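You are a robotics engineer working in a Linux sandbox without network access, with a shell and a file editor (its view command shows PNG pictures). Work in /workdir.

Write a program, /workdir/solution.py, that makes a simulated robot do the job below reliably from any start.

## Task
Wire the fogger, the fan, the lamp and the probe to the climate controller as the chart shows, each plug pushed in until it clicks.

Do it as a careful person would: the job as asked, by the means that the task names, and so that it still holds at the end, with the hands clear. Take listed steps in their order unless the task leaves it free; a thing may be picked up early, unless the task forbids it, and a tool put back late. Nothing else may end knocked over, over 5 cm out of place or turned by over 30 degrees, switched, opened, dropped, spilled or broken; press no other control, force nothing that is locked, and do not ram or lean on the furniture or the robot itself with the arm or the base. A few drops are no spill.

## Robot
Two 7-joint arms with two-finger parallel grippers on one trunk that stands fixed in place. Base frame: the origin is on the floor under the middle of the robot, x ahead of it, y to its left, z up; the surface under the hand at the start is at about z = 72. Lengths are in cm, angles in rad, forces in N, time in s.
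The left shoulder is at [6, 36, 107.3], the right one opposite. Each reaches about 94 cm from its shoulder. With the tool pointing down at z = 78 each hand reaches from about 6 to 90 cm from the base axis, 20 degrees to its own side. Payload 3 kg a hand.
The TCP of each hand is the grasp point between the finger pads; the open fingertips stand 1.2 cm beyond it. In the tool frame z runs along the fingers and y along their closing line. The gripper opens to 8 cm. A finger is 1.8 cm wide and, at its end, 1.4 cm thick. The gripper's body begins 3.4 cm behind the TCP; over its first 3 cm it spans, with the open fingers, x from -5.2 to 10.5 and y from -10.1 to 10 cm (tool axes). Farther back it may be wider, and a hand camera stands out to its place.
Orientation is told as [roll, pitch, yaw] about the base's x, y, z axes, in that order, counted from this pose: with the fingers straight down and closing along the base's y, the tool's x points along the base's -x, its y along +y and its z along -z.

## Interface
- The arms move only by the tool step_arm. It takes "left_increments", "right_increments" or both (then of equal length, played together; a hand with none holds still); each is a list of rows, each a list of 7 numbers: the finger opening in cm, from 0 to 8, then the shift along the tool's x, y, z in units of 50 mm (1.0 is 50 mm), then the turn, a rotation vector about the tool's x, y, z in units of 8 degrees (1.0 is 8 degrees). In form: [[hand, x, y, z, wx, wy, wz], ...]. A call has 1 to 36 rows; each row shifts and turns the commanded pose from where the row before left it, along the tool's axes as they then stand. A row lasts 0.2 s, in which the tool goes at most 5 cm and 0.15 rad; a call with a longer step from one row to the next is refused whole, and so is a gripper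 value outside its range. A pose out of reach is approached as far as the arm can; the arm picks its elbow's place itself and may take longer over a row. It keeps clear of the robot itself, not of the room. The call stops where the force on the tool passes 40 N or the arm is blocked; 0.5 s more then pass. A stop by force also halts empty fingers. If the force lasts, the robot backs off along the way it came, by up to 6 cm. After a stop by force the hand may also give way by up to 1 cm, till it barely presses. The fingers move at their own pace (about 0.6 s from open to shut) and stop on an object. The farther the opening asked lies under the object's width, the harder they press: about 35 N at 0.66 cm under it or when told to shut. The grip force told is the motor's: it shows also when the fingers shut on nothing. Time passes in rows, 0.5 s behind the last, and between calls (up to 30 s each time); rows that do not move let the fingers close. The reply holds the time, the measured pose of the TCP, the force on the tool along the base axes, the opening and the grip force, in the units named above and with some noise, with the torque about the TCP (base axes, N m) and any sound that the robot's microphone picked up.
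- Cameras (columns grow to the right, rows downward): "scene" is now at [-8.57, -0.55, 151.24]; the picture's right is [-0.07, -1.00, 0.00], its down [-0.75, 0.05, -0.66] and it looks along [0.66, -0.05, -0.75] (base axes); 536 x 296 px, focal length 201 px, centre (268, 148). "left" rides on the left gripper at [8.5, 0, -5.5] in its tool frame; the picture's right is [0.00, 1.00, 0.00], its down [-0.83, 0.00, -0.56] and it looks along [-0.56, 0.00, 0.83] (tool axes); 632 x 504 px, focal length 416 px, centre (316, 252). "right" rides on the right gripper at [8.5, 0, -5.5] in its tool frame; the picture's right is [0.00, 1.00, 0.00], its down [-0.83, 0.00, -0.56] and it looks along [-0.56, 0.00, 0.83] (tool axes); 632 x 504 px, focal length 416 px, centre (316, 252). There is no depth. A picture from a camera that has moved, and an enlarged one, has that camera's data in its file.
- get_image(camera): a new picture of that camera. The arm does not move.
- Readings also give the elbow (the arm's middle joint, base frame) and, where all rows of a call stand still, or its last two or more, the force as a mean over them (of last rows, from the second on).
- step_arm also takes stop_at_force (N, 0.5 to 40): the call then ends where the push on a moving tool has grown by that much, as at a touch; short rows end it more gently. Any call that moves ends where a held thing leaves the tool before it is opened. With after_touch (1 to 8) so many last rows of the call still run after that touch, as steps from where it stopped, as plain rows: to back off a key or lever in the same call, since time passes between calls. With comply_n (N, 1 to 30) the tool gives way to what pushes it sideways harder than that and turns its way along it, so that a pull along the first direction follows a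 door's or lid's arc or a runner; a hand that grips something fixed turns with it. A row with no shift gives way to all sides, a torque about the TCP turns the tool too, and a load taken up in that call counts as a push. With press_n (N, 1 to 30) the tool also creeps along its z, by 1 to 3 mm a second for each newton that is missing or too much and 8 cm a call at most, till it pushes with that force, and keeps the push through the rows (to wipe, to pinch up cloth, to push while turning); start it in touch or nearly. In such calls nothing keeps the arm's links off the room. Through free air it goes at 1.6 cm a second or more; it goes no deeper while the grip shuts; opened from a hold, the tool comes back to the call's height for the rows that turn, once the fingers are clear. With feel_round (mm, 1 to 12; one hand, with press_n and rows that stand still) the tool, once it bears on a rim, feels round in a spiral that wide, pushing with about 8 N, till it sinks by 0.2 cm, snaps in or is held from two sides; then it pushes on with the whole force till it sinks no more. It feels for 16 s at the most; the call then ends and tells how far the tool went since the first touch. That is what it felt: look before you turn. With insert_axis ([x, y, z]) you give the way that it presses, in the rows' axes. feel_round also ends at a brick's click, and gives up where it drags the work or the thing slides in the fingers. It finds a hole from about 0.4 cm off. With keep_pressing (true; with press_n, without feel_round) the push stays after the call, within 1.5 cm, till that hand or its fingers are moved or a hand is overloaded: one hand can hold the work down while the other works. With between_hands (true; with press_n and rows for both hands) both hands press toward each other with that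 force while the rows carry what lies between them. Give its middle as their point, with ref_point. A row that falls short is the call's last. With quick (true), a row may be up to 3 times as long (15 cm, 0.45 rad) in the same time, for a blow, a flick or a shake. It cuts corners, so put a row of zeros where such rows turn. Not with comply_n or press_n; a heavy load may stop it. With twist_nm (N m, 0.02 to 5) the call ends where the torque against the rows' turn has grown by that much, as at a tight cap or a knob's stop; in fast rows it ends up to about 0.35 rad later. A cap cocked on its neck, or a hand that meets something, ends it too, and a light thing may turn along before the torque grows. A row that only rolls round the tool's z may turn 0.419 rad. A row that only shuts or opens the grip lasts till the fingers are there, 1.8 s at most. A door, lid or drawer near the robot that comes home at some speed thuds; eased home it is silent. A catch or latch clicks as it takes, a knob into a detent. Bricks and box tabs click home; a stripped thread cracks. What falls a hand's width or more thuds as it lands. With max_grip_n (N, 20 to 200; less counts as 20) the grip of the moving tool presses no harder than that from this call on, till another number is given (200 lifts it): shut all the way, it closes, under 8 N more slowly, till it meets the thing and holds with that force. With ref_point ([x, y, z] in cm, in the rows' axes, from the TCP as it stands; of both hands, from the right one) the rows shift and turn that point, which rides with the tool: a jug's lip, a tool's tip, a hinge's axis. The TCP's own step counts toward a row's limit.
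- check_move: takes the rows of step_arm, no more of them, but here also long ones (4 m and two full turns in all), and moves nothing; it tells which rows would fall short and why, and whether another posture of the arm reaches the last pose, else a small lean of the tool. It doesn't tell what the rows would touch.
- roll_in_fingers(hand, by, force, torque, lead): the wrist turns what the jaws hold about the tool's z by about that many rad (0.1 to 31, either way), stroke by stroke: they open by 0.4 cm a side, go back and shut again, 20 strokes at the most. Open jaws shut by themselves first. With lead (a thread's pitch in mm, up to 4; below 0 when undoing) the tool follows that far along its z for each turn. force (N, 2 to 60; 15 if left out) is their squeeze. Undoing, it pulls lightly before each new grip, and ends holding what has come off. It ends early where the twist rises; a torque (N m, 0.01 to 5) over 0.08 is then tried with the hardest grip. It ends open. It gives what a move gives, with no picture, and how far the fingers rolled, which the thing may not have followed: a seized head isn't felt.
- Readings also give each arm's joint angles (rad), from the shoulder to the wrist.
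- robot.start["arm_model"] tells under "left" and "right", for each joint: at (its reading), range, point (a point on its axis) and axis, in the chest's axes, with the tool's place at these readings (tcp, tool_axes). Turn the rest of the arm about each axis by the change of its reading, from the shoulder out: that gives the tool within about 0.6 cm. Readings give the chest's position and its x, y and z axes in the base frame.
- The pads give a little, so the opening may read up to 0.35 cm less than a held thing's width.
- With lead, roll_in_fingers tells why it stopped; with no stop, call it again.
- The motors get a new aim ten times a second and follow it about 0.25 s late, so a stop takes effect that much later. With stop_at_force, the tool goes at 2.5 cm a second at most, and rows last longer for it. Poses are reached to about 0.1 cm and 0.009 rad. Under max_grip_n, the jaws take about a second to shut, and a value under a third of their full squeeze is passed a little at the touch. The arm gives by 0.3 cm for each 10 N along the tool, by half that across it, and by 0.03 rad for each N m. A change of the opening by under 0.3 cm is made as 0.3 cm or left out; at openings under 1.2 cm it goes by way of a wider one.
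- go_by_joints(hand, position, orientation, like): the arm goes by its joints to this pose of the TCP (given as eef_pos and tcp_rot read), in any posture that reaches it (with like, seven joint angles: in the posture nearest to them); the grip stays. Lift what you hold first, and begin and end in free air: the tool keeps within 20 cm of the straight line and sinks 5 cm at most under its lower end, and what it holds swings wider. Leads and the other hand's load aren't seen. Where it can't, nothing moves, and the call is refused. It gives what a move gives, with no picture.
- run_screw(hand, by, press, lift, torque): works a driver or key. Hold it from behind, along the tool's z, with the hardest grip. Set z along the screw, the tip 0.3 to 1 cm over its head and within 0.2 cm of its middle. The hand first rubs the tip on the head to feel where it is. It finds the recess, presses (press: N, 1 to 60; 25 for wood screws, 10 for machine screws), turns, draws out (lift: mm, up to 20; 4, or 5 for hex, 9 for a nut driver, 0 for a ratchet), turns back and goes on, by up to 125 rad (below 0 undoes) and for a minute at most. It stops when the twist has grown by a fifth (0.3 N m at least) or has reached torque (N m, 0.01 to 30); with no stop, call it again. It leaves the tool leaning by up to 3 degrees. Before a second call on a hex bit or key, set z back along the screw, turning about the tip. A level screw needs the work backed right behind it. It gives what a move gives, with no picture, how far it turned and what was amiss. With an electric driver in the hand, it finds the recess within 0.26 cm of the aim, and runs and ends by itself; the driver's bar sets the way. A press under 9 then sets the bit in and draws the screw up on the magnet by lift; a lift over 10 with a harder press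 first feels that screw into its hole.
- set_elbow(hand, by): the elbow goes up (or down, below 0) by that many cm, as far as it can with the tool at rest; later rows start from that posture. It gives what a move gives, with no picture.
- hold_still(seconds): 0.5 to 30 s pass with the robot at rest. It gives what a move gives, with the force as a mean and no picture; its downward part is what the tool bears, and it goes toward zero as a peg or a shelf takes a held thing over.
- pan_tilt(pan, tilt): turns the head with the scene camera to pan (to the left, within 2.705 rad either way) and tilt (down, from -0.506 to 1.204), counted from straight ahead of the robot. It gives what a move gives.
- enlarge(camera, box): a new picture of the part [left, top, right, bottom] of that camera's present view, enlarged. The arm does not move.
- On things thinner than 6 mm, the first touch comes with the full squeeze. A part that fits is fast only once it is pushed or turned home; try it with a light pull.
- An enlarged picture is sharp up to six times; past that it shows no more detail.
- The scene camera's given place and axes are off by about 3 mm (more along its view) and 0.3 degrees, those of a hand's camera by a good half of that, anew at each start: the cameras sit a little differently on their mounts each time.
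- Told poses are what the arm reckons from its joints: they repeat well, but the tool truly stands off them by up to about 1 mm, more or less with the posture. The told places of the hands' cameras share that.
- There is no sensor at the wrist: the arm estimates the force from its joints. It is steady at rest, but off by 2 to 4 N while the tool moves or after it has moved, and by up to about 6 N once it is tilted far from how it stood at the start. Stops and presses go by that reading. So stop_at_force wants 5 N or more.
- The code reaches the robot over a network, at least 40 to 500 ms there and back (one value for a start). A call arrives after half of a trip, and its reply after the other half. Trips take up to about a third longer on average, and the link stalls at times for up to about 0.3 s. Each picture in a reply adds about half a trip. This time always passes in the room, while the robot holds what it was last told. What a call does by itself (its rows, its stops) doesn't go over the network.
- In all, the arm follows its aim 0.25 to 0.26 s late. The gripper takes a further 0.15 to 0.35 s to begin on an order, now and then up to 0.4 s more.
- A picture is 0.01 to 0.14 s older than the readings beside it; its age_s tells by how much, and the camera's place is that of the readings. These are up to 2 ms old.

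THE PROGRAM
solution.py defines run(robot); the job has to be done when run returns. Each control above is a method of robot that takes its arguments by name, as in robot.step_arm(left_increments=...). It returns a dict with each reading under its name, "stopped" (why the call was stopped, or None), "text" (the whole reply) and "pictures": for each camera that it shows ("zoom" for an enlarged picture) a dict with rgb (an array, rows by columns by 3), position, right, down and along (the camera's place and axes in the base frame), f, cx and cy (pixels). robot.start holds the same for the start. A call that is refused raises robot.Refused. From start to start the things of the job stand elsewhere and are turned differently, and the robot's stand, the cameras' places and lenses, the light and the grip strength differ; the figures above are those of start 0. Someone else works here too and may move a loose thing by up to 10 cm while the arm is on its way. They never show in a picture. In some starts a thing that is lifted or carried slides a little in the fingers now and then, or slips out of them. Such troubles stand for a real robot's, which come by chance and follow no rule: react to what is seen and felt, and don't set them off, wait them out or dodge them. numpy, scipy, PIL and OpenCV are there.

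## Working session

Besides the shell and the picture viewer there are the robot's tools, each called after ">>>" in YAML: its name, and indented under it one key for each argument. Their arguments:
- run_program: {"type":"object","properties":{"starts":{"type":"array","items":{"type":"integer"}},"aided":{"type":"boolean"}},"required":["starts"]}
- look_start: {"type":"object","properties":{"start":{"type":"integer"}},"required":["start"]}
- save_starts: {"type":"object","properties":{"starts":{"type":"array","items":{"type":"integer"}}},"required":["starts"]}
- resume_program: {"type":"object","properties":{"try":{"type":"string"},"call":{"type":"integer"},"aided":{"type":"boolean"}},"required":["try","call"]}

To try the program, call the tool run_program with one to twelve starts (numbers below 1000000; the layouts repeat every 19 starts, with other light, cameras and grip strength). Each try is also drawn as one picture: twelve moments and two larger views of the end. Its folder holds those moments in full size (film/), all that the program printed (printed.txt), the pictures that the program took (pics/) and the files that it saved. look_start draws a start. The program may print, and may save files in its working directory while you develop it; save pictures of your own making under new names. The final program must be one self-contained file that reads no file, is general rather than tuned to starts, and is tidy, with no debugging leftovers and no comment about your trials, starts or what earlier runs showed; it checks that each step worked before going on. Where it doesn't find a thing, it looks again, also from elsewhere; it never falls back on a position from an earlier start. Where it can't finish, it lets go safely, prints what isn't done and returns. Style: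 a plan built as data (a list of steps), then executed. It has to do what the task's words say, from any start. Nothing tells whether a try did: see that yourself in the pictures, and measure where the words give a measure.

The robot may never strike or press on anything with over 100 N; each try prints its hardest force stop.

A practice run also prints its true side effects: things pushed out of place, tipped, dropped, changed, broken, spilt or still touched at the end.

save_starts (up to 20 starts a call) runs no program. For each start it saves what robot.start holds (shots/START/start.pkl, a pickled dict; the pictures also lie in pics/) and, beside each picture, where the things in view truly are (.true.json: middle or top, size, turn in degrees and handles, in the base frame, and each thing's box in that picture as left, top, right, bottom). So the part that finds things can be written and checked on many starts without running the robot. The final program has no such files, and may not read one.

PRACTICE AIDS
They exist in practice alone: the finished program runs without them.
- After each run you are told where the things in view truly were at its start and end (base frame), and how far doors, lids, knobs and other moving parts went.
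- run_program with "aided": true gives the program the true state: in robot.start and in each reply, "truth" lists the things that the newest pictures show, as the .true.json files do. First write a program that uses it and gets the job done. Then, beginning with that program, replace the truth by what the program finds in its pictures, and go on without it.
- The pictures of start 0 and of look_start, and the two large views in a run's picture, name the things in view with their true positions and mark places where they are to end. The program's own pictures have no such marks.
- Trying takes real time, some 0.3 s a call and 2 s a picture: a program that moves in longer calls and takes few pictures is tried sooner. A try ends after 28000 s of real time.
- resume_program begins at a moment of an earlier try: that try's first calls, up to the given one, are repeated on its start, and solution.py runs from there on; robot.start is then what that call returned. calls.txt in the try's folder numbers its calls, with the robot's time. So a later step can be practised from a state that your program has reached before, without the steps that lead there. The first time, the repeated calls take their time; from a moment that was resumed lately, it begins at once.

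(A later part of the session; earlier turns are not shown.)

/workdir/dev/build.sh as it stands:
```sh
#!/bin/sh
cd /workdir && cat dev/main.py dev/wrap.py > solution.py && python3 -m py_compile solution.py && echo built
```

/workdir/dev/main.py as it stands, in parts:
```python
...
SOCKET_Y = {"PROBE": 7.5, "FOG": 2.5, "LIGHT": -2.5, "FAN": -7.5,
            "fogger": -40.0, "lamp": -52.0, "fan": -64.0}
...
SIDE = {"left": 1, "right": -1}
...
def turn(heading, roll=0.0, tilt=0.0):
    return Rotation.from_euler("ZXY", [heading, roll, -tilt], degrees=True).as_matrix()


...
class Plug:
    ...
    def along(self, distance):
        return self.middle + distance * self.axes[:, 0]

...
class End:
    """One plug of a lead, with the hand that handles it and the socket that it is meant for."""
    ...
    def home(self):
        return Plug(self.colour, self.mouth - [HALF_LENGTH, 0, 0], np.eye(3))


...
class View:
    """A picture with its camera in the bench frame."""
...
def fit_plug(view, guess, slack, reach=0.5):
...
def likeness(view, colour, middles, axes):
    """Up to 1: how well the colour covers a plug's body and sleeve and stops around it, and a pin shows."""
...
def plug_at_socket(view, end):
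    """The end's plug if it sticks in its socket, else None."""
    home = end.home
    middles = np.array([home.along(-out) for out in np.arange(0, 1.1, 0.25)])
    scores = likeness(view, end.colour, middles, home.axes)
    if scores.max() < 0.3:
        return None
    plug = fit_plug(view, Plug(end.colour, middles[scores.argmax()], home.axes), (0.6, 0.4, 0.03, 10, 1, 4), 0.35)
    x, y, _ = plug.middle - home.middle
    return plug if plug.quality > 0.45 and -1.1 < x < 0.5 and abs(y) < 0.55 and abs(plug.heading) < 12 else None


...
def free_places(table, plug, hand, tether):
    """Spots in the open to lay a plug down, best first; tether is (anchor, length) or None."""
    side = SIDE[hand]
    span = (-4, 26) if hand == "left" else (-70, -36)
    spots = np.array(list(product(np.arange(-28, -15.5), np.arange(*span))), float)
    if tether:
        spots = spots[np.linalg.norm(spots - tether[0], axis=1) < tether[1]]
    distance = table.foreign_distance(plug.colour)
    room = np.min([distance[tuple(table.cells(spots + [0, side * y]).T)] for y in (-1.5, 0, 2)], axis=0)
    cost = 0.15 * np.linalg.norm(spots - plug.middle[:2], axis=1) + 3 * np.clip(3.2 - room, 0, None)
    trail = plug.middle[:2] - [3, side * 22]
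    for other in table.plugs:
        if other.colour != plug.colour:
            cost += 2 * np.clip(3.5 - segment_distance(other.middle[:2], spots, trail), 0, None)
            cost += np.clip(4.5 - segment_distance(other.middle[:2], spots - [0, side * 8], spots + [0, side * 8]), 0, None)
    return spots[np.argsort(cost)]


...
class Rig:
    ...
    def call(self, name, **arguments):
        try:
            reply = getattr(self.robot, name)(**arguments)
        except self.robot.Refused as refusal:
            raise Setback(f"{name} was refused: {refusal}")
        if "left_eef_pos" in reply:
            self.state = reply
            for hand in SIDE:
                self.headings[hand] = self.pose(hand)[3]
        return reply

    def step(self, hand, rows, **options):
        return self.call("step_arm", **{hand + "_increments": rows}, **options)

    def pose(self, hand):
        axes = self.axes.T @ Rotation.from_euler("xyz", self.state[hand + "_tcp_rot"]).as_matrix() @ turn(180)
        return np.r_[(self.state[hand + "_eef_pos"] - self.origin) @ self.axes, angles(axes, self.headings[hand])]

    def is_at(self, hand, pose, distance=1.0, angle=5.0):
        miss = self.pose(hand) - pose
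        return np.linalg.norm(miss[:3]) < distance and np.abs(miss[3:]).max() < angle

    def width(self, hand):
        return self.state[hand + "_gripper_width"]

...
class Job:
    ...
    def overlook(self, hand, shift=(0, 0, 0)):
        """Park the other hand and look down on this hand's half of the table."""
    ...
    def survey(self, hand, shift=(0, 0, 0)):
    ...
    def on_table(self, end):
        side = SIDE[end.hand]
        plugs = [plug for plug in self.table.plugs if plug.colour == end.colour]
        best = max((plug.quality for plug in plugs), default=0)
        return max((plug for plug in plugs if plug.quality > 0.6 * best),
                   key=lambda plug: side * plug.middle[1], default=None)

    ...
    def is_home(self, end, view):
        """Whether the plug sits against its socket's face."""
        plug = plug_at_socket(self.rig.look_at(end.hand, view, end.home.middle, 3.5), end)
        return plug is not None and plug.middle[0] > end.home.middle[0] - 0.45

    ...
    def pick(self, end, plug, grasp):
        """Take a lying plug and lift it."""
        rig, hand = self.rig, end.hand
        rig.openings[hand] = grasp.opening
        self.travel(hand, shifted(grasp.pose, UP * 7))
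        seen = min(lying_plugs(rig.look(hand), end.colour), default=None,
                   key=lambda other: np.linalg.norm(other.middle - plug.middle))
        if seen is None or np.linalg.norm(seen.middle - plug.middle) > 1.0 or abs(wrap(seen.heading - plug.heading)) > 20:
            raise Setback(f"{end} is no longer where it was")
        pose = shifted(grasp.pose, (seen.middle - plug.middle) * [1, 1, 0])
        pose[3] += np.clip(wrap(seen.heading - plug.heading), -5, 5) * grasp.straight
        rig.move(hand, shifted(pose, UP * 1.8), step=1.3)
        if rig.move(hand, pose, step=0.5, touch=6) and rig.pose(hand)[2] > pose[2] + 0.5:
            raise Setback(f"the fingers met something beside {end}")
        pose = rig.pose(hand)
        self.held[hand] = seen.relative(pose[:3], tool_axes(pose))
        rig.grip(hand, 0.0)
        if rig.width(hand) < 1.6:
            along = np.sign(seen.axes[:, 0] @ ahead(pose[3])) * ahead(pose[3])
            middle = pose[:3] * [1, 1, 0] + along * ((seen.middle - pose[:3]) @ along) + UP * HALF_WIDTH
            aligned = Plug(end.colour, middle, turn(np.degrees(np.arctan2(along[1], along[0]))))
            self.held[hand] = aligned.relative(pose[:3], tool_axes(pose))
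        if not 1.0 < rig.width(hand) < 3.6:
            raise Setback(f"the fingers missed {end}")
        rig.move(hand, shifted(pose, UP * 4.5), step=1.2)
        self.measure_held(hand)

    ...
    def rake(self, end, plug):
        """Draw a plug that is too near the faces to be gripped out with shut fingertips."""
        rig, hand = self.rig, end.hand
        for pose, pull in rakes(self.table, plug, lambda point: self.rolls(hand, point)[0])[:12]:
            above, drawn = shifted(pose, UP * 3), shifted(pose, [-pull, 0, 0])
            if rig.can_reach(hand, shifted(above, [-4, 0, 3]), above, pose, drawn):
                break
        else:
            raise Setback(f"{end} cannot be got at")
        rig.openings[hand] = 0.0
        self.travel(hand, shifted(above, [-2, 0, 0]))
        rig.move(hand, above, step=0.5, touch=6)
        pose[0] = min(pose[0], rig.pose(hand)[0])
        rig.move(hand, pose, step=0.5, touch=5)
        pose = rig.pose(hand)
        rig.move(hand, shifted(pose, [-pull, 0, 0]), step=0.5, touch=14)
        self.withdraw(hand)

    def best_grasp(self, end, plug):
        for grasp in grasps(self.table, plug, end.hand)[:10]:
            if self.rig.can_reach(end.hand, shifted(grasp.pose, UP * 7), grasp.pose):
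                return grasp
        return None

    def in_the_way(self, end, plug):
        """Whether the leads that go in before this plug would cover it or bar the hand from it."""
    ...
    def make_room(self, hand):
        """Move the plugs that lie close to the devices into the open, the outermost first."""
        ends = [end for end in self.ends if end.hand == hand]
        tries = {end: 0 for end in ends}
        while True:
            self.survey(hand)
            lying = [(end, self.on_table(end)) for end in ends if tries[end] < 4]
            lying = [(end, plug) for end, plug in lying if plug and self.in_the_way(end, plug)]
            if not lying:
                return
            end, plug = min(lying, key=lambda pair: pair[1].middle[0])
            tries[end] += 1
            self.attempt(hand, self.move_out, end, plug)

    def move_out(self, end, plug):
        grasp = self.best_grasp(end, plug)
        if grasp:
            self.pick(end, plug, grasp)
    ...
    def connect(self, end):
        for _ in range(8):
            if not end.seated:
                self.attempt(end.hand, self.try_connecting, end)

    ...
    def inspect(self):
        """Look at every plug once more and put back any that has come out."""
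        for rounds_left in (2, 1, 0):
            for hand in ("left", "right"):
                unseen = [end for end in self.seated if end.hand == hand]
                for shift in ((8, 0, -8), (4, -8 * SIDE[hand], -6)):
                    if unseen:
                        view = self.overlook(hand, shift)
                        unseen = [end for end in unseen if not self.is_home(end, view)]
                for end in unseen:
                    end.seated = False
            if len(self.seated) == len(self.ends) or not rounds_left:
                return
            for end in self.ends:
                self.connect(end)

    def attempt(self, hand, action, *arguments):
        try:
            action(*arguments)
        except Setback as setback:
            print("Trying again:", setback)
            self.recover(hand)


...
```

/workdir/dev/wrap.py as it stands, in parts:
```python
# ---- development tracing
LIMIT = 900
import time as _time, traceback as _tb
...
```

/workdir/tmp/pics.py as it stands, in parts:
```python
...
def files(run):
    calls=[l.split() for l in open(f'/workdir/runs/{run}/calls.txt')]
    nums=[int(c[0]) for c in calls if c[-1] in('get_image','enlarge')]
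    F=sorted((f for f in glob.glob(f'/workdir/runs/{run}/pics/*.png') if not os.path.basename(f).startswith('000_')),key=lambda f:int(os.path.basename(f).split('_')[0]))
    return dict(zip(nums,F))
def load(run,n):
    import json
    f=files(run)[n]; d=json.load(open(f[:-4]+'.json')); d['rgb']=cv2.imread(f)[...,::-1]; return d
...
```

```bash
cd /workdir; cat tmp/pics.py; cat tmp/tr.sh; cat tmp/t4.py; ls runs | tail -8; grep -n "^ 34[0-9]" runs/012_start0/trace.txt | cut -c1-220
```

```text
"""usage: pics.py RUN out cols  t1 t2 ... : montage of the pictures taken by the given call numbers (trace numbering)"""
import sys,glob,cv2,numpy as np,os
def files(run):
    calls=[l.split() for l in open(f'/workdir/runs/{run}/calls.txt')]
    nums=[int(c[0]) for c in calls if c[-1] in('get_image','enlarge')]
    F=sorted((f for f in glob.glob(f'/workdir/runs/{run}/pics/*.png') if not os.path.basename(f).startswith('000_')),key=lambda f:int(os.path.basename(f).split('_')[0]))
    return dict(zip(nums,F))
def load(run,n):
    import json
    f=files(run)[n]; d=json.load(open(f[:-4]+'.json')); d['rgb']=cv2.imread(f)[...,::-1]; return d
if __name__=='__main__':
    run=os.path.basename(glob.glob('/workdir/runs/'+sys.argv[1]+'*')[0]); F=files(run); ns=[int(a) for a in sys.argv[2:]]
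    n=1 if len(ns)==1 else 2 if len(ns)<=4 else 3 if len(ns)<=9 else 4; w=min(632,1600//n);h=w*504//632; out=[]
    for k in ns:
        k=min(F,key=lambda m:abs(m-k)); im=cv2.resize(cv2.imread(F[k]),(w,h),interpolation=cv2.INTER_AREA); cv2.putText(im,str(k),(5,20),0,0.6,(0,0,255),2); out.append(im)
    while len(out)%n: out.append(out[0]*0)
    cv2.imwrite('/workdir/tmp/a.png',np.vstack([np.hstack(out[i:i+n]) for i in range(0,len(out),n)]))
#!/bin/sh
# condensed trace: tr.sh RUNPREFIX
for d in /workdir/runs/$1*; do echo "== $d: $(tail -1 $d/printed.txt)"
grep "press_n\|^.\{12\}connect\|^.\{12\}inspect\|move_out\|-> Grasp\| rake \|lay_down\|push_home\|!! \|-> False\|Error\|go_b\|heard\|check:" $d/trace.txt | sed "s/ j \[[^]]*\]//; s/  */ /g; s/'//g; s/ or is held.*went since the first touch//; s/e commanded pose is now the measured one//; s/ -0 / 0 /g; s/press_n: //; s/feel_round/fr/" | uniq | cut -c1-${2:-170}; done
"in-hand fit against truth, from an aided run's trace"
import sys,re,numpy as np; sys.path.insert(0,'dev'); sys.path.insert(0,'tmp')
import main as M, pics
np.set_printoptions(precision=2,suppress=True)
run=sys.argv[1]; V=lambda s:np.array(s.split(),float)
E=[]
for l in open(f'runs/{run}/trace.txt'):
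    if ' bench ' in l: o,a=map(V,re.findall(r'\[(.*?)\]',l)); A=M.turn(a[0])
    m=re.search(r'\. step ([lr]) .*?\[(.*?)\] F',l)
    if m: pose=V(m[2]); hand=m[1]
    m=re.search(r'held Plug\((\w+) \[(.*?)\] \[(.*?)\] q(.*?)\) rel.*TRUE-est \[(.*?)\] yaw (\S+) tilt (\S+)',l)
    if m and int(l[:4])<int(sys.argv[2]) and pose[5]>38 and abs(M.wrap(float(m[6])-pose[3]))<8:
        true=V(m[2])+V(m[5]); v=M.View(pics.load(run,int(l[:4])),o,A)
        guess=M.Plug(m[1],np.array([0.95,0,-0.95]),np.eye(3)).relative(np.zeros(3),M.turn(0,0,45)@M.FLIP).carried(pose[:3],M.tool_axes(pose))
        p=M.held_plug(v,guess); T=M.Plug(m[1],true,M.turn(float(m[6]),0,float(m[7])-90))
        e=np.r_[(p.middle-true)@M.turn(pose[3]),M.wrap(p.heading-T.heading),M.angles(p.axes)[2]-M.angles(T.axes)[2]]; E.append(e)
        print(l[:4],hand,m[1],e,'true tilt rel %.0f'%(float(m[7])-90-pose[5]+45),'q%.2f'%p.quality)
print(np.mean(E,0),np.std(E,0))
007_start0
008_start14
009_start14
009_start4
010_start17
011_start17
012_start0
012_start17
534: 340  429.8             . enlarge {'camera': 'left', 'box': [253, 172, 453, 331]}
535: 340  429.8           plug_at_socket View green/left
536: 340  429.8             -> Plug(green [-1.5 7.83 3.64] [0.24 5.09 0.02] q0.87)
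537: 340  429.8           -> True
538: 342  434.3           . step l 16  [-15.97 -0.97 33.38 79.88 1.4 35.19] F [-1.4, 2.4, 0.4] w 2.64 j [0.5 0.1 -0 2 -0.6 1.3 -1] el 112 
539: 343  435.3           . step l 2  [-16.99 -1.92 36.01 89.88 0.24 33.92] F [0.2, 1.6, 0.1] w 2.64 j [0.5 0.1 -0 2 -0.5 1.4 -0.9] el 112 
540: 343  435.3 inspect
541: 344  436.6     . step l 3  [-9.06 -1.97 28.01 90.17 -0.09 34.26] F [-0.7, 2.5, 0.6] w 7.97 j [0.5 0.4 -0 1.8 -0.5 1.3 -0.9] el 109 
542: 345  436.6     . get_image {'camera': 'left'}
543: 345  436.6   is_home blue/left View
544: 346  436.6       . enlarge {'camera': 'left', 'box': [353, 196, 462, 283]}
545: 346  436.6     plug_at_socket View blue/left
546: 346  436.6     -> False
547: 346  436.6   is_home red/left View
548: 347  436.6       . enlarge {'camera': 'left', 'box': [353, 321, 462, 407]}
549: 347  436.6     plug_at_socket View red/left
550: 347  436.6       -> Plug(red [-1.76 -7.42 3.68] [-0.95 -1.03 0.04] q0.93)
551: 347  436.6     -> True
552: 347  436.6   is_home yellow/left View
553: 348  436.6       . enlarge {'camera': 'left', 'box': [353, 259, 462, 346]}
554: 348  436.6     plug_at_socket View yellow/left
555: 348  436.6       -> Plug(yellow [-1.51 -2.5 3.76] [1.13 -0.16 -0.01] q0.74)
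556: 348  436.6     -> True
557: 348  436.6   is_home green/left View
558: 349  436.6       . enlarge {'camera': 'left', 'box': [354, 134, 462, 221]}
559: 349  436.6     plug_at_socket View green/left
560: 349  436.6       -> Plug(green [-1.53 7.56 3.64] [0.43 4.77 -0.01] q0.88)
561: 349  436.6     -> True
```

```bash
cd /workdir; cat > tmp/t5.py <<'EOF'
"seated-plug likeness in all is_home zooms of a run"
import sys,re,numpy as np; sys.path.insert(0,'dev'); sys.path.insert(0,'tmp')
import main as M, pics
np.set_printoptions(precision=2,suppress=True)
V=lambda s:np.array(s.split(),float)
for run in sys.argv[1:]:
  for l in open(f'runs/{run}/trace.txt'):
    if ' bench ' in l: o,a=map(V,re.findall(r'\[(.*?)\]',l)); A=M.turn(a[0])
    m=re.search(r'plug_at_socket View (\w+)/(\w+)',l)
    if m:
        n=int(l[:4]); F=pics.files(run)
        if n not in F: continue
        v=M.View(pics.load(run,n),o,A)
        sock=[s for c,p,d in M.CHART for h,s in (('left',p),('right',d)) if c==m[1] and h==m[2]][0]
        e=M.End(m[1],m[2],sock,np.array([0,M.SOCKET_Y[sock],3.75]))
        mid=np.array([e.home.along(-out) for out in np.arange(0,1.1,0.25)])
        p=M.plug_at_socket(v,e)
        print(run,n,m[1],m[2],'zoom' if 'zoom' in F[n] else 'full',M.likeness(v,m[1],mid,np.eye(3)), None if p is None else (p.middle,round(p.quality,2)))
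EOF
python3 tmp/t5.py 012_start0 012_start17; python3 tmp/pics.py 012_start0 346 347 348 349
```

```text
012_start0 92 blue left full [0.2  0.2  0.19 0.19 0.18] None
012_start0 115 blue left zoom [0.33 0.33 0.37 0.2  0.  ] (array([-1.59,  2.85,  3.75]), np.float64(0.83))
012_start0 121 blue right full [0.19 0.19 0.18 0.16 0.09] None
012_start0 145 blue right zoom [0.72 0.84 0.72 0.39 0.34] (array([ -1.71, -39.85,   3.75]), np.float64(0.93))
012_start0 151 red left full [0.19 0.2  0.18 0.16 0.17] None
012_start0 174 red left zoom [0.22 0.37 0.45 0.17 0.  ] (array([-1.64, -7.16,  3.75]), np.float64(0.94))
012_start0 179 red right full [0.2  0.19 0.18 0.15 0.09] None
012_start0 200 red right full [0.19 0.19 0.19 0.16 0.08] None
012_start0 227 red right zoom [0.78 0.78 0.78 0.46 0.46] (array([ -1.69, -63.85,   3.75]), np.float64(0.92))
012_start0 234 yellow left full [0.2  0.2  0.19 0.19 0.17] None
012_start0 257 yellow left zoom [0.72 0.58 0.47 0.21 0.  ] (array([-1.58, -2.2 ,  3.75]), np.float64(0.94))
012_start0 263 yellow right full [0.18 0.16 0.15 0.13 0.05] None
012_start0 288 yellow right zoom [0.8  0.8  0.8  0.61 0.46] (array([ -1.68, -51.87,   3.75]), np.float64(0.92))
012_start0 295 green left full [0.2  0.2  0.2  0.2  0.19] None
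012_start0 317 green left full [0.19 0.2  0.2  0.2  0.18] None
012_start0 340 green left zoom [0.47 0.38 0.4  0.2  0.  ] (array([-1.53,  7.81,  3.75]), np.float64(0.85))
012_start0 346 blue left zoom [0.87 0.65 0.65 0.52 0.49] (array([-1.48,  2.5 ,  3.75]), np.float64(0.74))
012_start0 347 red left zoom [0.55 0.67 0.64 0.54 0.49] (array([-1.77, -7.4 ,  3.75]), np.float64(0.93))
012_start0 348 yellow left zoom [0.85 0.83 0.87 0.59 0.55] (array([-1.79, -2.5 ,  3.75]), np.float64(0.91))
012_start0 349 green left zoom [0.71 0.72 0.73 0.64 0.56] (array([-1.74,  7.54,  3.75]), np.float64(0.82))
012_start0 352 blue left zoom [0.63 0.71 0.73 0.49 0.56] (array([-1.79,  2.53,  3.75]), np.float64(0.81))
012_start0 356 blue right zoom [0.55 0.26 0.38 0.26 0.15] (array([ -1.52, -39.68,   3.75]), np.float64(0.89))
012_start0 357 red right zoom [0.82 0.67 0.81 0.61 0.4 ] (array([ -1.55, -64.06,   3.75]), np.float64(0.92))
012_start0 358 yellow right zoom [0.8  0.8  0.75 0.58 0.42] (array([ -1.48, -51.9 ,   3.75]), np.float64(0.84))
012_start17 60 blue left full [0.18 0.26 0.13 0.14 0.12] None
012_start17 82 blue left zoom [0.63 0.61 0.66 0.58 0.  ] (array([-1.58,  2.29,  3.75]), np.float64(0.89))
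012_start17 87 blue right full [0.2  0.2  0.19 0.19 0.15] None
012_start17 112 blue right zoom [0.69 0.62 0.59 0.66 0.47] (array([ -1.53, -40.25,   3.75]), np.float64(0.85))
012_start17 118 red left full [0.23 0.23 0.22 0.14 0.06] None
012_start17 139 red left full [0.23 0.23 0.21 0.15 0.07] None
012_start17 161 red left zoom [0.68 0.52 0.56 0.41 0.  ] (array([-1.56, -7.73,  3.75]), np.float64(0.96))
012_start17 166 red right full [0.2  0.19 0.2  0.2  0.18] None
012_start17 191 red right zoom [0.79 0.72 0.49 0.28 0.  ] (array([ -1.69, -64.24,   3.75]), np.float64(0.92))
012_start17 199 yellow left full [0.2  0.18 0.23 0.14 0.09] None
012_start17 223 yellow left zoom [0.59 0.53 0.44 0.29 0.09] (array([-1.61, -2.77,  3.75]), np.float64(0.99))
012_start17 228 yellow right full [0.2  0.2  0.19 0.18 0.16] None
012_start17 249 yellow right full [0.2  0.19 0.19 0.18 0.14] None
012_start17 276 yellow right zoom [0.6  0.58 0.47 0.3  0.  ] (array([ -1.73, -52.32,   3.75]), np.float64(0.92))
012_start17 282 green left full [0.27 0.27 0.27 0.08 0.04] None
012_start17 304 green left full [0.2  0.2  0.2  0.13 0.06] None
012_start17 327 green left zoom [0.66 0.45 0.48 0.36 0.  ] (array([-1.32,  7.24,  3.75]), np.float64(0.78))
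012_start17 333 blue left zoom [0.73 0.82 0.6  0.42 0.4 ] (array([-1.38,  2.39,  3.75]), np.float64(0.91))
012_start17 334 red left zoom [0.66 0.56 0.38 0.31 0.22] (array([-1.39, -7.78,  3.75]), np.float64(0.92))
012_start17 335 yellow left zoom [0.62 0.71 0.55 0.46 0.35] (array([-1.39, -2.7 ,  3.75]), np.float64(1.0))
012_start17 336 green left zoom [0.64 0.8  0.61 0.46 0.42] (array([-1.43,  7.39,  3.75]), np.float64(0.89))
012_start17 340 blue right zoom [0.81 0.95 0.68 0.46 0.46] (array([ -1.7 , -40.15,   3.75]), np.float64(0.88))
012_start17 341 red right zoom [0.77 0.77 0.61 0.56 0.56] (array([ -1.74, -64.15,   3.75]), np.float64(0.88))
012_start17 342 yellow right zoom [0.7  0.84 0.55 0.46 0.46] (array([ -1.72, -52.19,   3.75]), np.float64(0.89))
```

View /workdir/tmp/a.png

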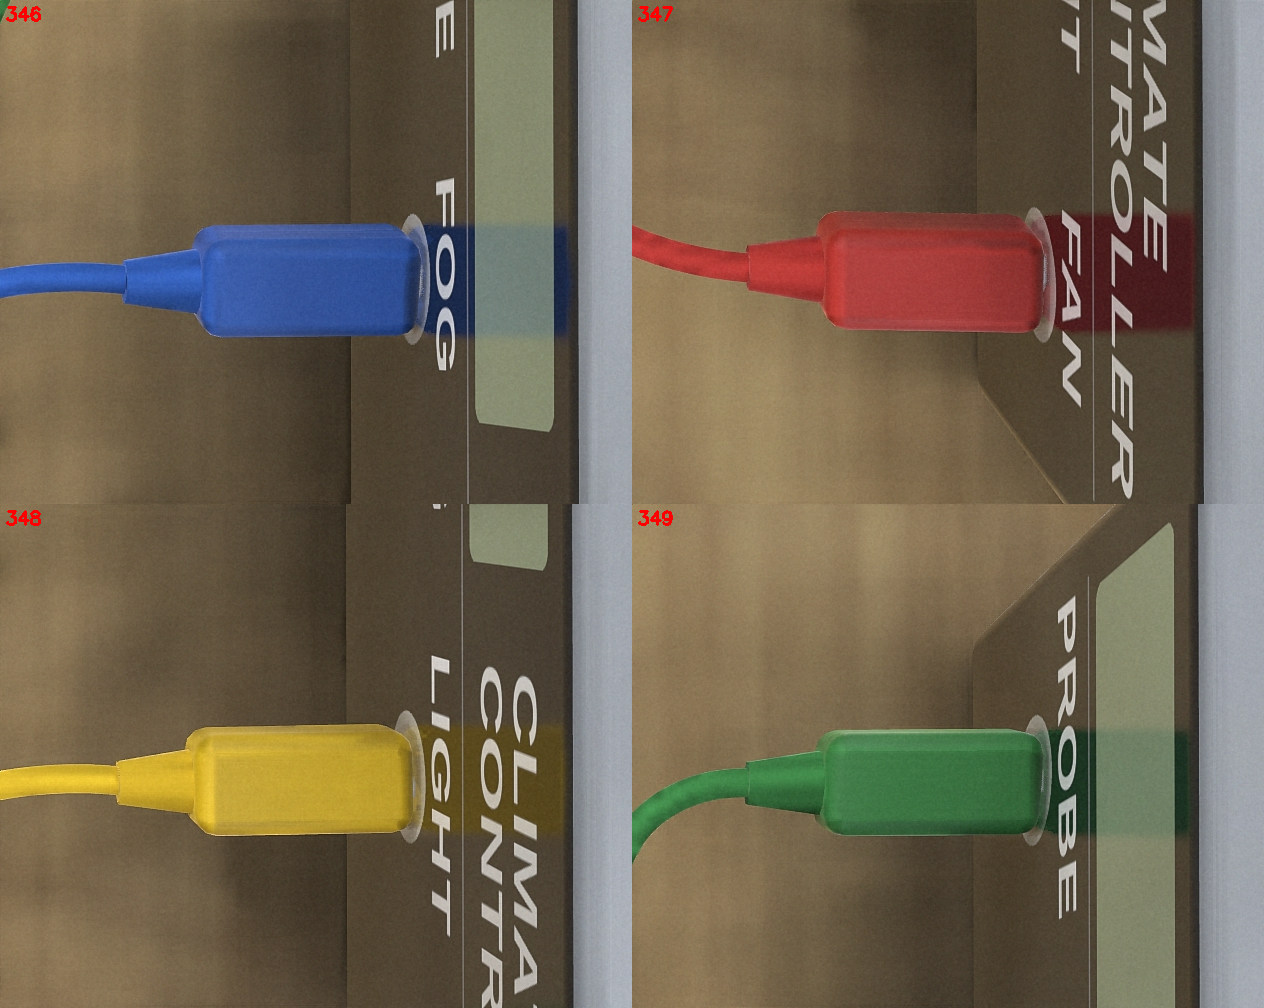

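```bash
cd /workdir; cp dev/main.py dev/main_v2.py; python3 - <<'EOF'
import re
s=open('dev/main.py').read()
def rep(a,b,n=1):
    global s
    assert s.count(a)==n,(a,s.count(a))
    s=s.replace(a,b)
rep('''    home = end.home
    middles = np.array([home.along(-out) for out in np.arange(0, 1.1, 0.25)])
    scores = likeness(view, end.colour, middles, home.axes)
    if scores.max() < 0.3:
        return None
    plug = fit_plug(view, Plug(end.colour, middles[scores.argmax()], home.axes), (0.6, 0.4, 0.03, 10, 1, 4), 0.35)
    x, y, _ = plug.middle - home.middle
    return plug if plug.quality > 0.45 and -1.1 < x < 0.5 and abs(y) < 0.55 and abs(plug.heading) < 12 else None
''','''    home, found = end.home, []
    middles = home.middle + list(product(np.arange(-1, 0.3, 0.25), (-0.3, 0, 0.3), (0,)))
    scores = likeness(view, end.colour, middles, home.axes)
    for middle, score in zip(middles[np.argsort(-scores)[:5]], np.sort(scores)[::-1]):
        if score > 0.3:
            plug = fit_plug(view, Plug(end.colour, middle, home.axes), (0.6, 0.4, 0.03, 10, 1, 4), 0.35)
            x, y, _ = plug.middle - home.middle
            if plug.quality > 0.45 and -1.1 < x < 0.5 and abs(y) < 0.55 and abs(plug.heading) < 12:
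                found.append(plug)
    return max(found, key=lambda plug: plug.quality, default=None)
''')
rep("if not 1.0 < rig.width(hand) < 3.6:","if not 1.0 < rig.width(hand) < 4.3:")
rep("step=0.5, touch=14)","step=0.5, touch=10)")
rep('''    spots = np.array(list(product(np.arange(-28, -15.5), np.arange(*span))), float)
''','''    spots = np.array([(x, y) for x, y in product(range(-28, -10), range(*span)) if x < -15 or y > 9], float)
''')
rep('''        ends = [end for end in self.ends if end.hand == hand]
        tries = {end: 0 for end in ends}
        while True:
            self.survey(hand)
            lying = [(end, self.on_table(end)) for end in ends if tries[end] < 4]
            lying = [(end, plug) for end, plug in lying if plug and self.in_the_way(end, plug)]
            if not lying:
                return
            end, plug = min(lying, key=lambda pair: pair[1].middle[0])
            tries[end] += 1
            self.attempt(hand, self.move_out, end, plug)

    def move_out(self, end, plug):
        grasp = self.best_grasp(end, plug)
''','''        tries = {end: 4 for end in self.ends if end.hand == hand}
        for _ in range(14):
            if any(tries.values()):
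                self.attempt(hand, self.move_next_out, hand, tries)

    def move_next_out(self, hand, tries):
        self.survey(hand)
        lying = [(end, self.on_table(end)) for end in tries if tries[end]]
        lying = [(end, plug) for end, plug in lying if plug and self.in_the_way(end, plug)]
        if not lying:
            return tries.clear()
        end, plug = min(lying, key=lambda pair: pair[1].middle[0])
        tries[end] -= 1
        grasp = self.best_grasp(end, plug)
''')
rep('''            for hand in ("left", "right"):
                unseen = [end for end in self.seated if end.hand == hand]
                for shift in ((8, 0, -8), (4, -8 * SIDE[hand], -6)):
                    if unseen:
                        view = self.overlook(hand, shift)
                        unseen = [end for end in unseen if not self.is_home(end, view)]
                for end in unseen:
                    end.seated = False
            if len(self.seated) == len(self.ends) or not rounds_left:
                return
            for end in self.ends:
                self.connect(end)
''','''            for hand in SIDE:
                self.attempt(hand, self.check_sockets, hand)
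            if len(self.seated) == len(self.ends) or not rounds_left:
                return
            for end in self.ends:
                self.connect(end)

    def check_sockets(self, hand):
        unseen = [end for end in self.seated if end.hand == hand]
        for shift in ((8, 0, -8), (4, -8 * SIDE[hand], -6)):
            if unseen:
                view = self.overlook(hand, shift)
                unseen = [end for end in unseen if not self.is_home(end, view)]
        for end in unseen:
            end.seated = False
''')
open('dev/main.py','w').write(s)
EOF
sed -i 's/move_out/move_next_out/' tmp/tr.sh; sed -i 's/^LIMIT = 900/LIMIT = 1100/' dev/wrap.py; python3 tmp/t5.py 012_start0 012_start17 | sed 's/\[[^]]*\]//' | grep -c None;  python3 tmp/t5.py 012_start0 012_start17 | grep zoom | sed 's/\[[^]]*\]//; s/np.float64//; s/array//' | awk '{printf "%s | ", $0; if (NR%2==0) print ""}' | sed 's/012_start//g'; dev/build.sh
```

```text
19
0 115 blue left zoom  (([-1.59,  2.85,  3.75]), (0.84)) | 0 145 blue right zoom  (([ -1.71, -39.85,   3.75]), (0.93)) | 
0 174 red left zoom  (([-1.64, -7.15,  3.75]), (0.94)) | 0 227 red right zoom  (([ -1.69, -63.85,   3.75]), (0.92)) | 
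0 257 yellow left zoom  (([-1.58, -2.2 ,  3.75]), (0.94)) | 0 288 yellow right zoom  (([ -1.68, -51.87,   3.75]), (0.93)) | 
0 340 green left zoom  (([-1.54,  7.81,  3.75]), (0.88)) | 0 346 blue left zoom  (([-1.48,  2.5 ,  3.75]), (0.74)) | 
0 347 red left zoom  (([-1.77, -7.4 ,  3.75]), (0.93)) | 0 348 yellow left zoom  (([-1.79, -2.5 ,  3.75]), (0.91)) | 
0 349 green left zoom  (([-1.55,  7.54,  3.75]), (0.88)) | 0 352 blue left zoom  (([-1.78,  2.53,  3.75]), (0.82)) | 
0 356 blue right zoom  (([ -1.52, -39.68,   3.75]), (0.89)) | 0 357 red right zoom  (([ -1.55, -64.06,   3.75]), (0.92)) | 
0 358 yellow right zoom  (([ -1.48, -51.9 ,   3.75]), (0.84)) | 17 82 blue left zoom  (([-1.58,  2.28,  3.75]), (0.9)) | 
17 112 blue right zoom  (([ -1.79, -40.25,   3.75]), (0.88)) | 17 161 red left zoom  (([-1.57, -7.74,  3.75]), (0.96)) | 
17 191 red right zoom  (([ -1.69, -64.24,   3.75]), (0.92)) | 17 223 yellow left zoom  (([-1.61, -2.77,  3.75]), (0.99)) | 
17 276 yellow right zoom  (([ -1.73, -52.32,   3.75]), (0.92)) | 17 327 green left zoom  (([-1.62,  7.24,  3.75]), (0.8)) | 
17 333 blue left zoom  (([-1.38,  2.39,  3.75]), (0.91)) | 17 334 red left zoom  (([-1.39, -7.78,  3.75]), (0.92)) | 
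17 335 yellow left zoom  (([-1.39, -2.7 ,  3.75]), (1.0)) | 17 336 green left zoom  (([-1.43,  7.39,  3.75]), (0.89)) | 
17 340 blue right zoom  (([ -1.7 , -40.15,   3.75]), (0.88)) | 17 341 red right zoom  (([ -1.74, -64.15,   3.75]), (0.88)) | 
17 342 yellow right zoom  (([ -1.72, -52.19,   3.75]), (0.89)) | built
```

>>> run_program:
  starts: [11,2,14,4]
  aided: true

```text
start 11: the program ran to its end; ended at 513 s after 310 calls; force stops 0; side effects: none; picture: runs/013_start11/film.png
truly, at the start (base frame, cm): blue lead middle [49.1, -4.6, 72.3]; blue plug middle [48.1, 23.7, 72.7], turned 6.0 degrees; blue plug middle [49.0, -33.1, 72.7], turned 179.0 degrees; yellow lead middle [57.2, -13.5, 72.2]; yellow plug middle [61.0, 18.1, 72.7], turned -14.0 degrees; yellow plug middle [55.3, -45.4, 72.7], turned 177.0 degrees; red lead middle [43.7, -1.1, 72.3]; red plug middle [51.5, 33.4, 72.7], turned -13.0 degrees; red plug middle [37.9, -36.1, 72.7], turned 173.0 degrees; green lead middle [60.6, 7.8, 72.4]; green plug middle [57.0, 21.6, 72.7], turned -4.0 degrees; wiring chart middle [88.8, -15.6, 90.3], turned -99.0 degrees
truly, at the end (base frame, cm): blue lead middle [52.6, -6.2, 73.4]; blue plug middle [61.9, 15.4, 76.0], turned -88.0 degrees; blue plug middle [62.0, -27.0, 76.0], turned -90.0 degrees; yellow lead middle [52.0, -14.2, 73.6]; yellow plug middle [61.9, 10.5, 76.0], turned -90.0 degrees; yellow plug middle [62.0, -39.0, 76.0], turned -90.0 degrees; red lead middle [52.0, -22.6, 73.2]; red plug middle [62.0, 5.5, 76.0], turned -108.0 degrees; red plug middle [62.0, -51.0, 76.0], turned -90.0 degrees; green lead middle [57.5, 6.2, 74.7]; green plug middle [62.2, 20.5, 76.0], turned -90.0 degrees; wiring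 chart middle [88.8, -15.6, 90.3], turned -99.0 degrees
sim 510 s, real 747 s, 310 calls

start 2: the program ran to its end; ended at 1100 s after 921 calls; force stops 4, the hardest at 55 N; side effects: none; picture: runs/013_start2/film.png
truly, at the start (base frame, cm): blue lead middle [60.8, -0.8, 72.2]; blue plug middle [60.7, 27.7, 72.7], turned 0.0 degrees; blue plug middle [60.8, -29.3, 72.7], turned -180.0 degrees; yellow lead middle [63.6, -16.6, 72.3]; yellow plug middle [63.1, 15.4, 72.7], turned -2.0 degrees; yellow plug middle [65.2, -48.5, 72.7], turned -177.0 degrees; red lead middle [48.0, 1.6, 72.2]; red plug middle [42.6, 36.7, 72.7], turned 9.0 degrees; red plug middle [53.4, -33.5, 72.7], turned -171.0 degrees; green lead middle [65.2, 12.3, 72.3]; green plug middle [65.8, 32.6, 72.7], turned 1.0 degrees
truly, at the end (base frame, cm): blue lead middle [57.4, -0.9, 73.4]; blue plug middle [67.0, 20.5, 76.0], turned -89.0 degrees; yellow lead middle [57.7, -9.5, 73.8]; yellow plug middle [66.9, 15.5, 76.0], turned 139.0 degrees; yellow plug middle [67.0, -33.9, 76.0], turned -91.0 degrees; red lead middle [58.6, -15.4, 73.7]; red plug middle [66.8, 10.5, 75.9], turned -90.0 degrees; red plug middle [67.0, -45.9, 76.0], turned -92.0 degrees; green lead middle [62.7, 11.6, 72.3]; green plug middle [56.1, 29.2, 72.7], turned 39.0 degrees
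Trying again: the left arm was stopped: stopped in row 16 (left hand): the force on the tool passed its limit at 52 N (the readings are from after the stop); the commanded pose is now the measured one
While recovering: the left arm was stopped: stopped in row 4 (left hand): the force on the tool passed its limit at 54 N (the readings are from after the stop); the commanded pose is now the measured one
While recovering: the left arm was stopped: stopped in row 4 (left hand): the force on the tool passed its limit at 55 N (the readings are from after the stop); the commanded pose is now the measured one
Trying again: the lead is caught
Traceback (most recent call last):
  File "solution.py", line 1195, in run
    _run(robot)
    ~~~~^^^^^^^
  File "solution.py", line 1109, in run
    step(*arguments)
    ~~~~^^^^^^^^^^^^
  File "solution.py", line 1168, in g
    r = fn(*a, **k)
  File "solution.py", line 1082, in inspect
    self.attempt(hand, self.check_sockets, hand)
    ~~~~~~~~~~~~^^^^^^^^^^^^^^^^^^^^^^^^^^^^^^^^
  File "solution.py", line 1099, in attempt
    action(*arguments)
    ~~~~~~^^^^^^^^^^^^
  File "solution.py", line 1168, in g
    r = fn(*a, **k)
  File "solution.py", line 1092, in check_sockets
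    view = self.overlook(hand, shift)
  File "solution.py", line 746, in overlook
    self.rig.move(hand, shifted(LOOKOUT[hand], shift), step=4.0)
    ~~~~~~~~~~~~~^^^^^^^^^^^^^^^^^^^^^^^^^^^^^^^^^^^^^^^^^^^^^^^
  File "solution.py", line 628, in move
    reply = self.step(hand, self.rows(hand, part), **options)
  File "solution.py", line 583, in step
    return self.call("step_arm", **{hand + "_increments": rows}, **options)
           ~~~~~~~~~^^^^^^^^^^^^^^^^^^^^^^^^^^^^^^^^^^^^^^^^^^^^^^^^^^^^^^^
  File "solution.py", line 1145, in _traced_call
    if _S["t"] > LIMIT: raise RuntimeError("time limit")
                        ^^^^^^^^^^^^^^^^^^^^^^^^^^^^^^^^
RuntimeError: time limit
sim 1100 s, real 1323 s, 922 calls

start 14: the program ran to its end; ended at 392 s after 328 calls; force stops 0; side effects: none; picture: runs/013_start14/film.png
truly, at the start (base frame, cm): blue lead middle [57.3, 16.4, 72.2]; blue plug middle [57.6, 44.8, 72.7], turned -1.0 degrees; blue plug middle [56.8, -12.1, 72.7], turned 179.0 degrees; yellow lead middle [68.7, -1.5, 72.2]; yellow plug middle [68.7, 30.4, 72.7], turned 0.0 degrees; yellow plug middle [68.8, -33.5, 72.7], turned -180.0 degrees; red lead middle [50.2, 23.3, 72.2]; red plug middle [51.3, 58.7, 72.7], turned -2.0 degrees; green lead middle [72.9, 30.4, 72.5]; green plug middle [74.6, 52.2, 72.7], turned 0.0 degrees
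truly, at the end (base frame, cm): blue lead middle [62.5, 13.8, 73.5]; blue plug middle [72.0, 35.5, 76.0], turned -89.0 degrees; blue plug middle [72.0, -6.9, 76.0], turned -91.0 degrees; yellow lead middle [62.3, 6.3, 73.3]; yellow plug middle [71.9, 30.5, 76.0], turned -89.0 degrees; yellow plug middle [72.0, -19.0, 76.0], turned -90.0 degrees; red lead middle [62.3, -2.7, 73.4]; red plug middle [72.0, 25.5, 76.0], turned -89.0 degrees; red plug middle [72.0, -30.9, 76.0], turned -91.0 degrees; green lead middle [66.3, 28.0, 73.4]; green plug middle [72.2, 40.5, 76.0], turned -90.0 degrees; wiring chart middle [101.1, 8.8, 90.3], turned -79.0 degrees
Trying again: there is no clear way for the left hand
Trying again: there is no clear way for the left hand
sim 392 s, real 577 s, 328 calls

start 4: the program ran to its end; ended at 780 s after 777 calls; force stops 0; side effects: none; picture: runs/013_start4/film.png
truly, at the start (base frame, cm): blue lead middle [47.8, -7.9, 72.2]; blue plug middle [41.9, 19.9, 72.7], turned 8.0 degrees; blue plug middle [54.0, -35.7, 72.7], turned -167.0 degrees; yellow lead middle [48.3, -21.9, 72.3]; yellow plug middle [52.2, 9.3, 72.7], turned 4.0 degrees; yellow plug middle [46.5, -53.5, 72.7], turned 173.0 degrees; red lead middle [46.0, -2.7, 72.3]; red plug middle [48.9, 32.4, 72.7], turned -5.0 degrees; red plug middle [42.7, -37.9, 72.7], turned 175.0 degrees; green lead middle [59.2, -2.2, 72.3]; green plug middle [62.2, 16.1, 72.7], turned -6.0 degrees
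truly, at the end (base frame, cm): blue lead middle [57.6, -11.3, 73.4]; blue plug middle [66.9, 10.5, 76.0], turned -89.0 degrees; blue plug middle [67.0, -32.0, 76.0], turned -91.0 degrees; yellow lead middle [57.2, -19.6, 73.4]; yellow plug middle [66.9, 5.5, 76.0], turned -89.0 degrees; yellow plug middle [67.0, -44.0, 76.0], turned -90.0 degrees; red lead middle [57.2, -26.7, 73.4]; red plug middle [66.9, 0.5, 76.0], turned -89.0 degrees; red plug middle [67.0, -56.0, 76.0], turned -91.0 degrees; green lead middle [59.0, -0.7, 72.3]; green plug middle [57.0, 18.5, 72.7], turned 20.0 degrees
Not done: the green plug for the PROBE socket is not plugged in.
sim 780 s, real 1052 s, 777 calls
```

```bash
cd /workdir; tmp/tr.sh 013_start4 150 | awk '/connect green/{f=1} f' | head -40; grep -n "connect green" runs/013_start4/trace.txt | head -3
```

```text
 237 281.3 connect green/left
 241 284.7 -> Grasp([-10.89 9.95 1.32 108.88 0 0] open 2.5 straight False cost 5.0)
 250 293.8 lay_down green/left Plug(green [-10.89 9.95 0.7] [108.88 0 -0] q0.94)
 262 304.6 -> Grasp([-10.94 10.08 1.32 109.3 0 0] open 2.5 straight False cost 5.0)
 271 314.1 lay_down green/left Plug(green [-10.94 10.08 0.7] [109.3 0 -0] q1.00)
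 283 324.5 -> Grasp([-10.88 9.96 1.32 109.26 0 0] open 2.5 straight False cost 5.0)
 292 333.3 lay_down green/left Plug(green [-10.88 9.96 0.7] [109.26 0 -0] q0.94)
 304 344.0 -> Grasp([-10.94 9.98 1.32 109.33 0 0] open 2.5 straight False cost 5.0)
 313 352.8 lay_down green/left Plug(green [-10.94 9.98 0.7] [109.33 0 -0] q0.94)
 325 363.6 -> Grasp([-10.89 10.07 1.32 109.07 0 0] open 2.5 straight False cost 5.0)
 334 372.7 lay_down green/left Plug(green [-10.89 10.07 0.7] [109.07 0 -0] q0.94)
 346 383.4 -> Grasp([-10.88 10.03 1.32 109.62 0 0] open 2.5 straight False cost 5.0)
 355 392.5 lay_down green/left Plug(green [-10.88 10.03 0.7] [109.62 0 0] q1.00)
 367 403.4 -> Grasp([-11.02 10.02 1.32 109.87 0 0] open 2.5 straight False cost 5.0)
 376 412.6 lay_down green/left Plug(green [-11.02 10.02 0.7] [109.87 0 -0] q1.00)
 388 423.3 -> Grasp([-10.9 10.05 1.32 109.18 0 0] open 2.5 straight False cost 5.0)
 397 432.4 lay_down green/left Plug(green [-10.9 10.05 0.7] [109.18 0 -0] q0.94)
 406 441.7 inspect
 421 450.6 -> Grasp([-10.89 10.1 1.32 108.99 0 0] open 2.5 straight False cost 5.0)
 430 460.4 lay_down green/left Plug(green [-10.89 10.1 0.7] [108.99 0 -0] q0.95)
 442 471.7 -> Grasp([-10.91 9.96 1.32 110.24 0 0] open 2.5 straight False cost 5.0)
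 451 480.9 lay_down green/left Plug(green [-10.91 9.96 0.7] [110.24 0 -0] q0.93)
 463 491.8 -> Grasp([-10.88 10.09 1.32 109.78 0 0] open 2.5 straight False cost 5.0)
 472 500.9 lay_down green/left Plug(green [-10.88 10.09 0.7] [109.78 0 -0] q1.00)
 484 511.8 -> Grasp([-11.01 10.05 1.32 111.38 0 0] open 2.5 straight False cost 5.0)
 493 520.9 lay_down green/left Plug(green [-11.01 10.05 0.7] [111.38 0 -0] q0.94)
 505 531.3 -> Grasp([-10.96 10 1.32 109.38 0 0] open 2.5 straight False cost 5.0)
 514 540.3 lay_down green/left Plug(green [-10.96 10 0.7] [109.38 0 -0] q0.94)
 526 551.1 -> Grasp([-10.92 10.02 1.32 110.32 0 0] open 2.5 straight False cost 5.0)
 535 560.0 lay_down green/left Plug(green [-10.92 10.02 0.7] [110.32 0 -0] q1.00)
 547 570.8 -> Grasp([-11.02 9.99 1.32 110.09 0 0] open 2.5 straight False cost 5.0)
 556 579.7 lay_down green/left Plug(green [-11.02 9.99 0.7] [110.09 0 -0] q0.95)
 568 590.5 -> Grasp([-10.86 10.08 1.32 109.49 0 0] open 2.5 straight False cost 5.0)
 577 599.5 lay_down green/left Plug(green [-10.86 10.08 0.7] [109.49 0 0] q1.00)
 601 618.8 -> Grasp([-10.95 10.05 1.32 110.32 0 0] open 2.5 straight False cost 5.0)
 610 628.6 lay_down green/left Plug(green [-10.95 10.05 0.7] [110.32 0 -0] q0.98)
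 622 639.5 -> Grasp([-10.94 10.05 1.32 109.42 0 0] open 2.5 straight False cost 5.0)
 631 648.4 lay_down green/left Plug(green [-10.94 10.05 0.7] [109.42 0 0] q1.00)
 643 659.0 -> Grasp([-10.87 10.07 1.32 110.62 0 0] open 2.5 straight False cost 5.0)
 652 667.8 lay_down green/left Plug(green [-10.87 10.07 0.7] [110.62 0 -0] q1.00)
387: 237  281.3 connect green/left
649: 417  446.5   connect green/left
910: 597  614.7   connect green/left
```

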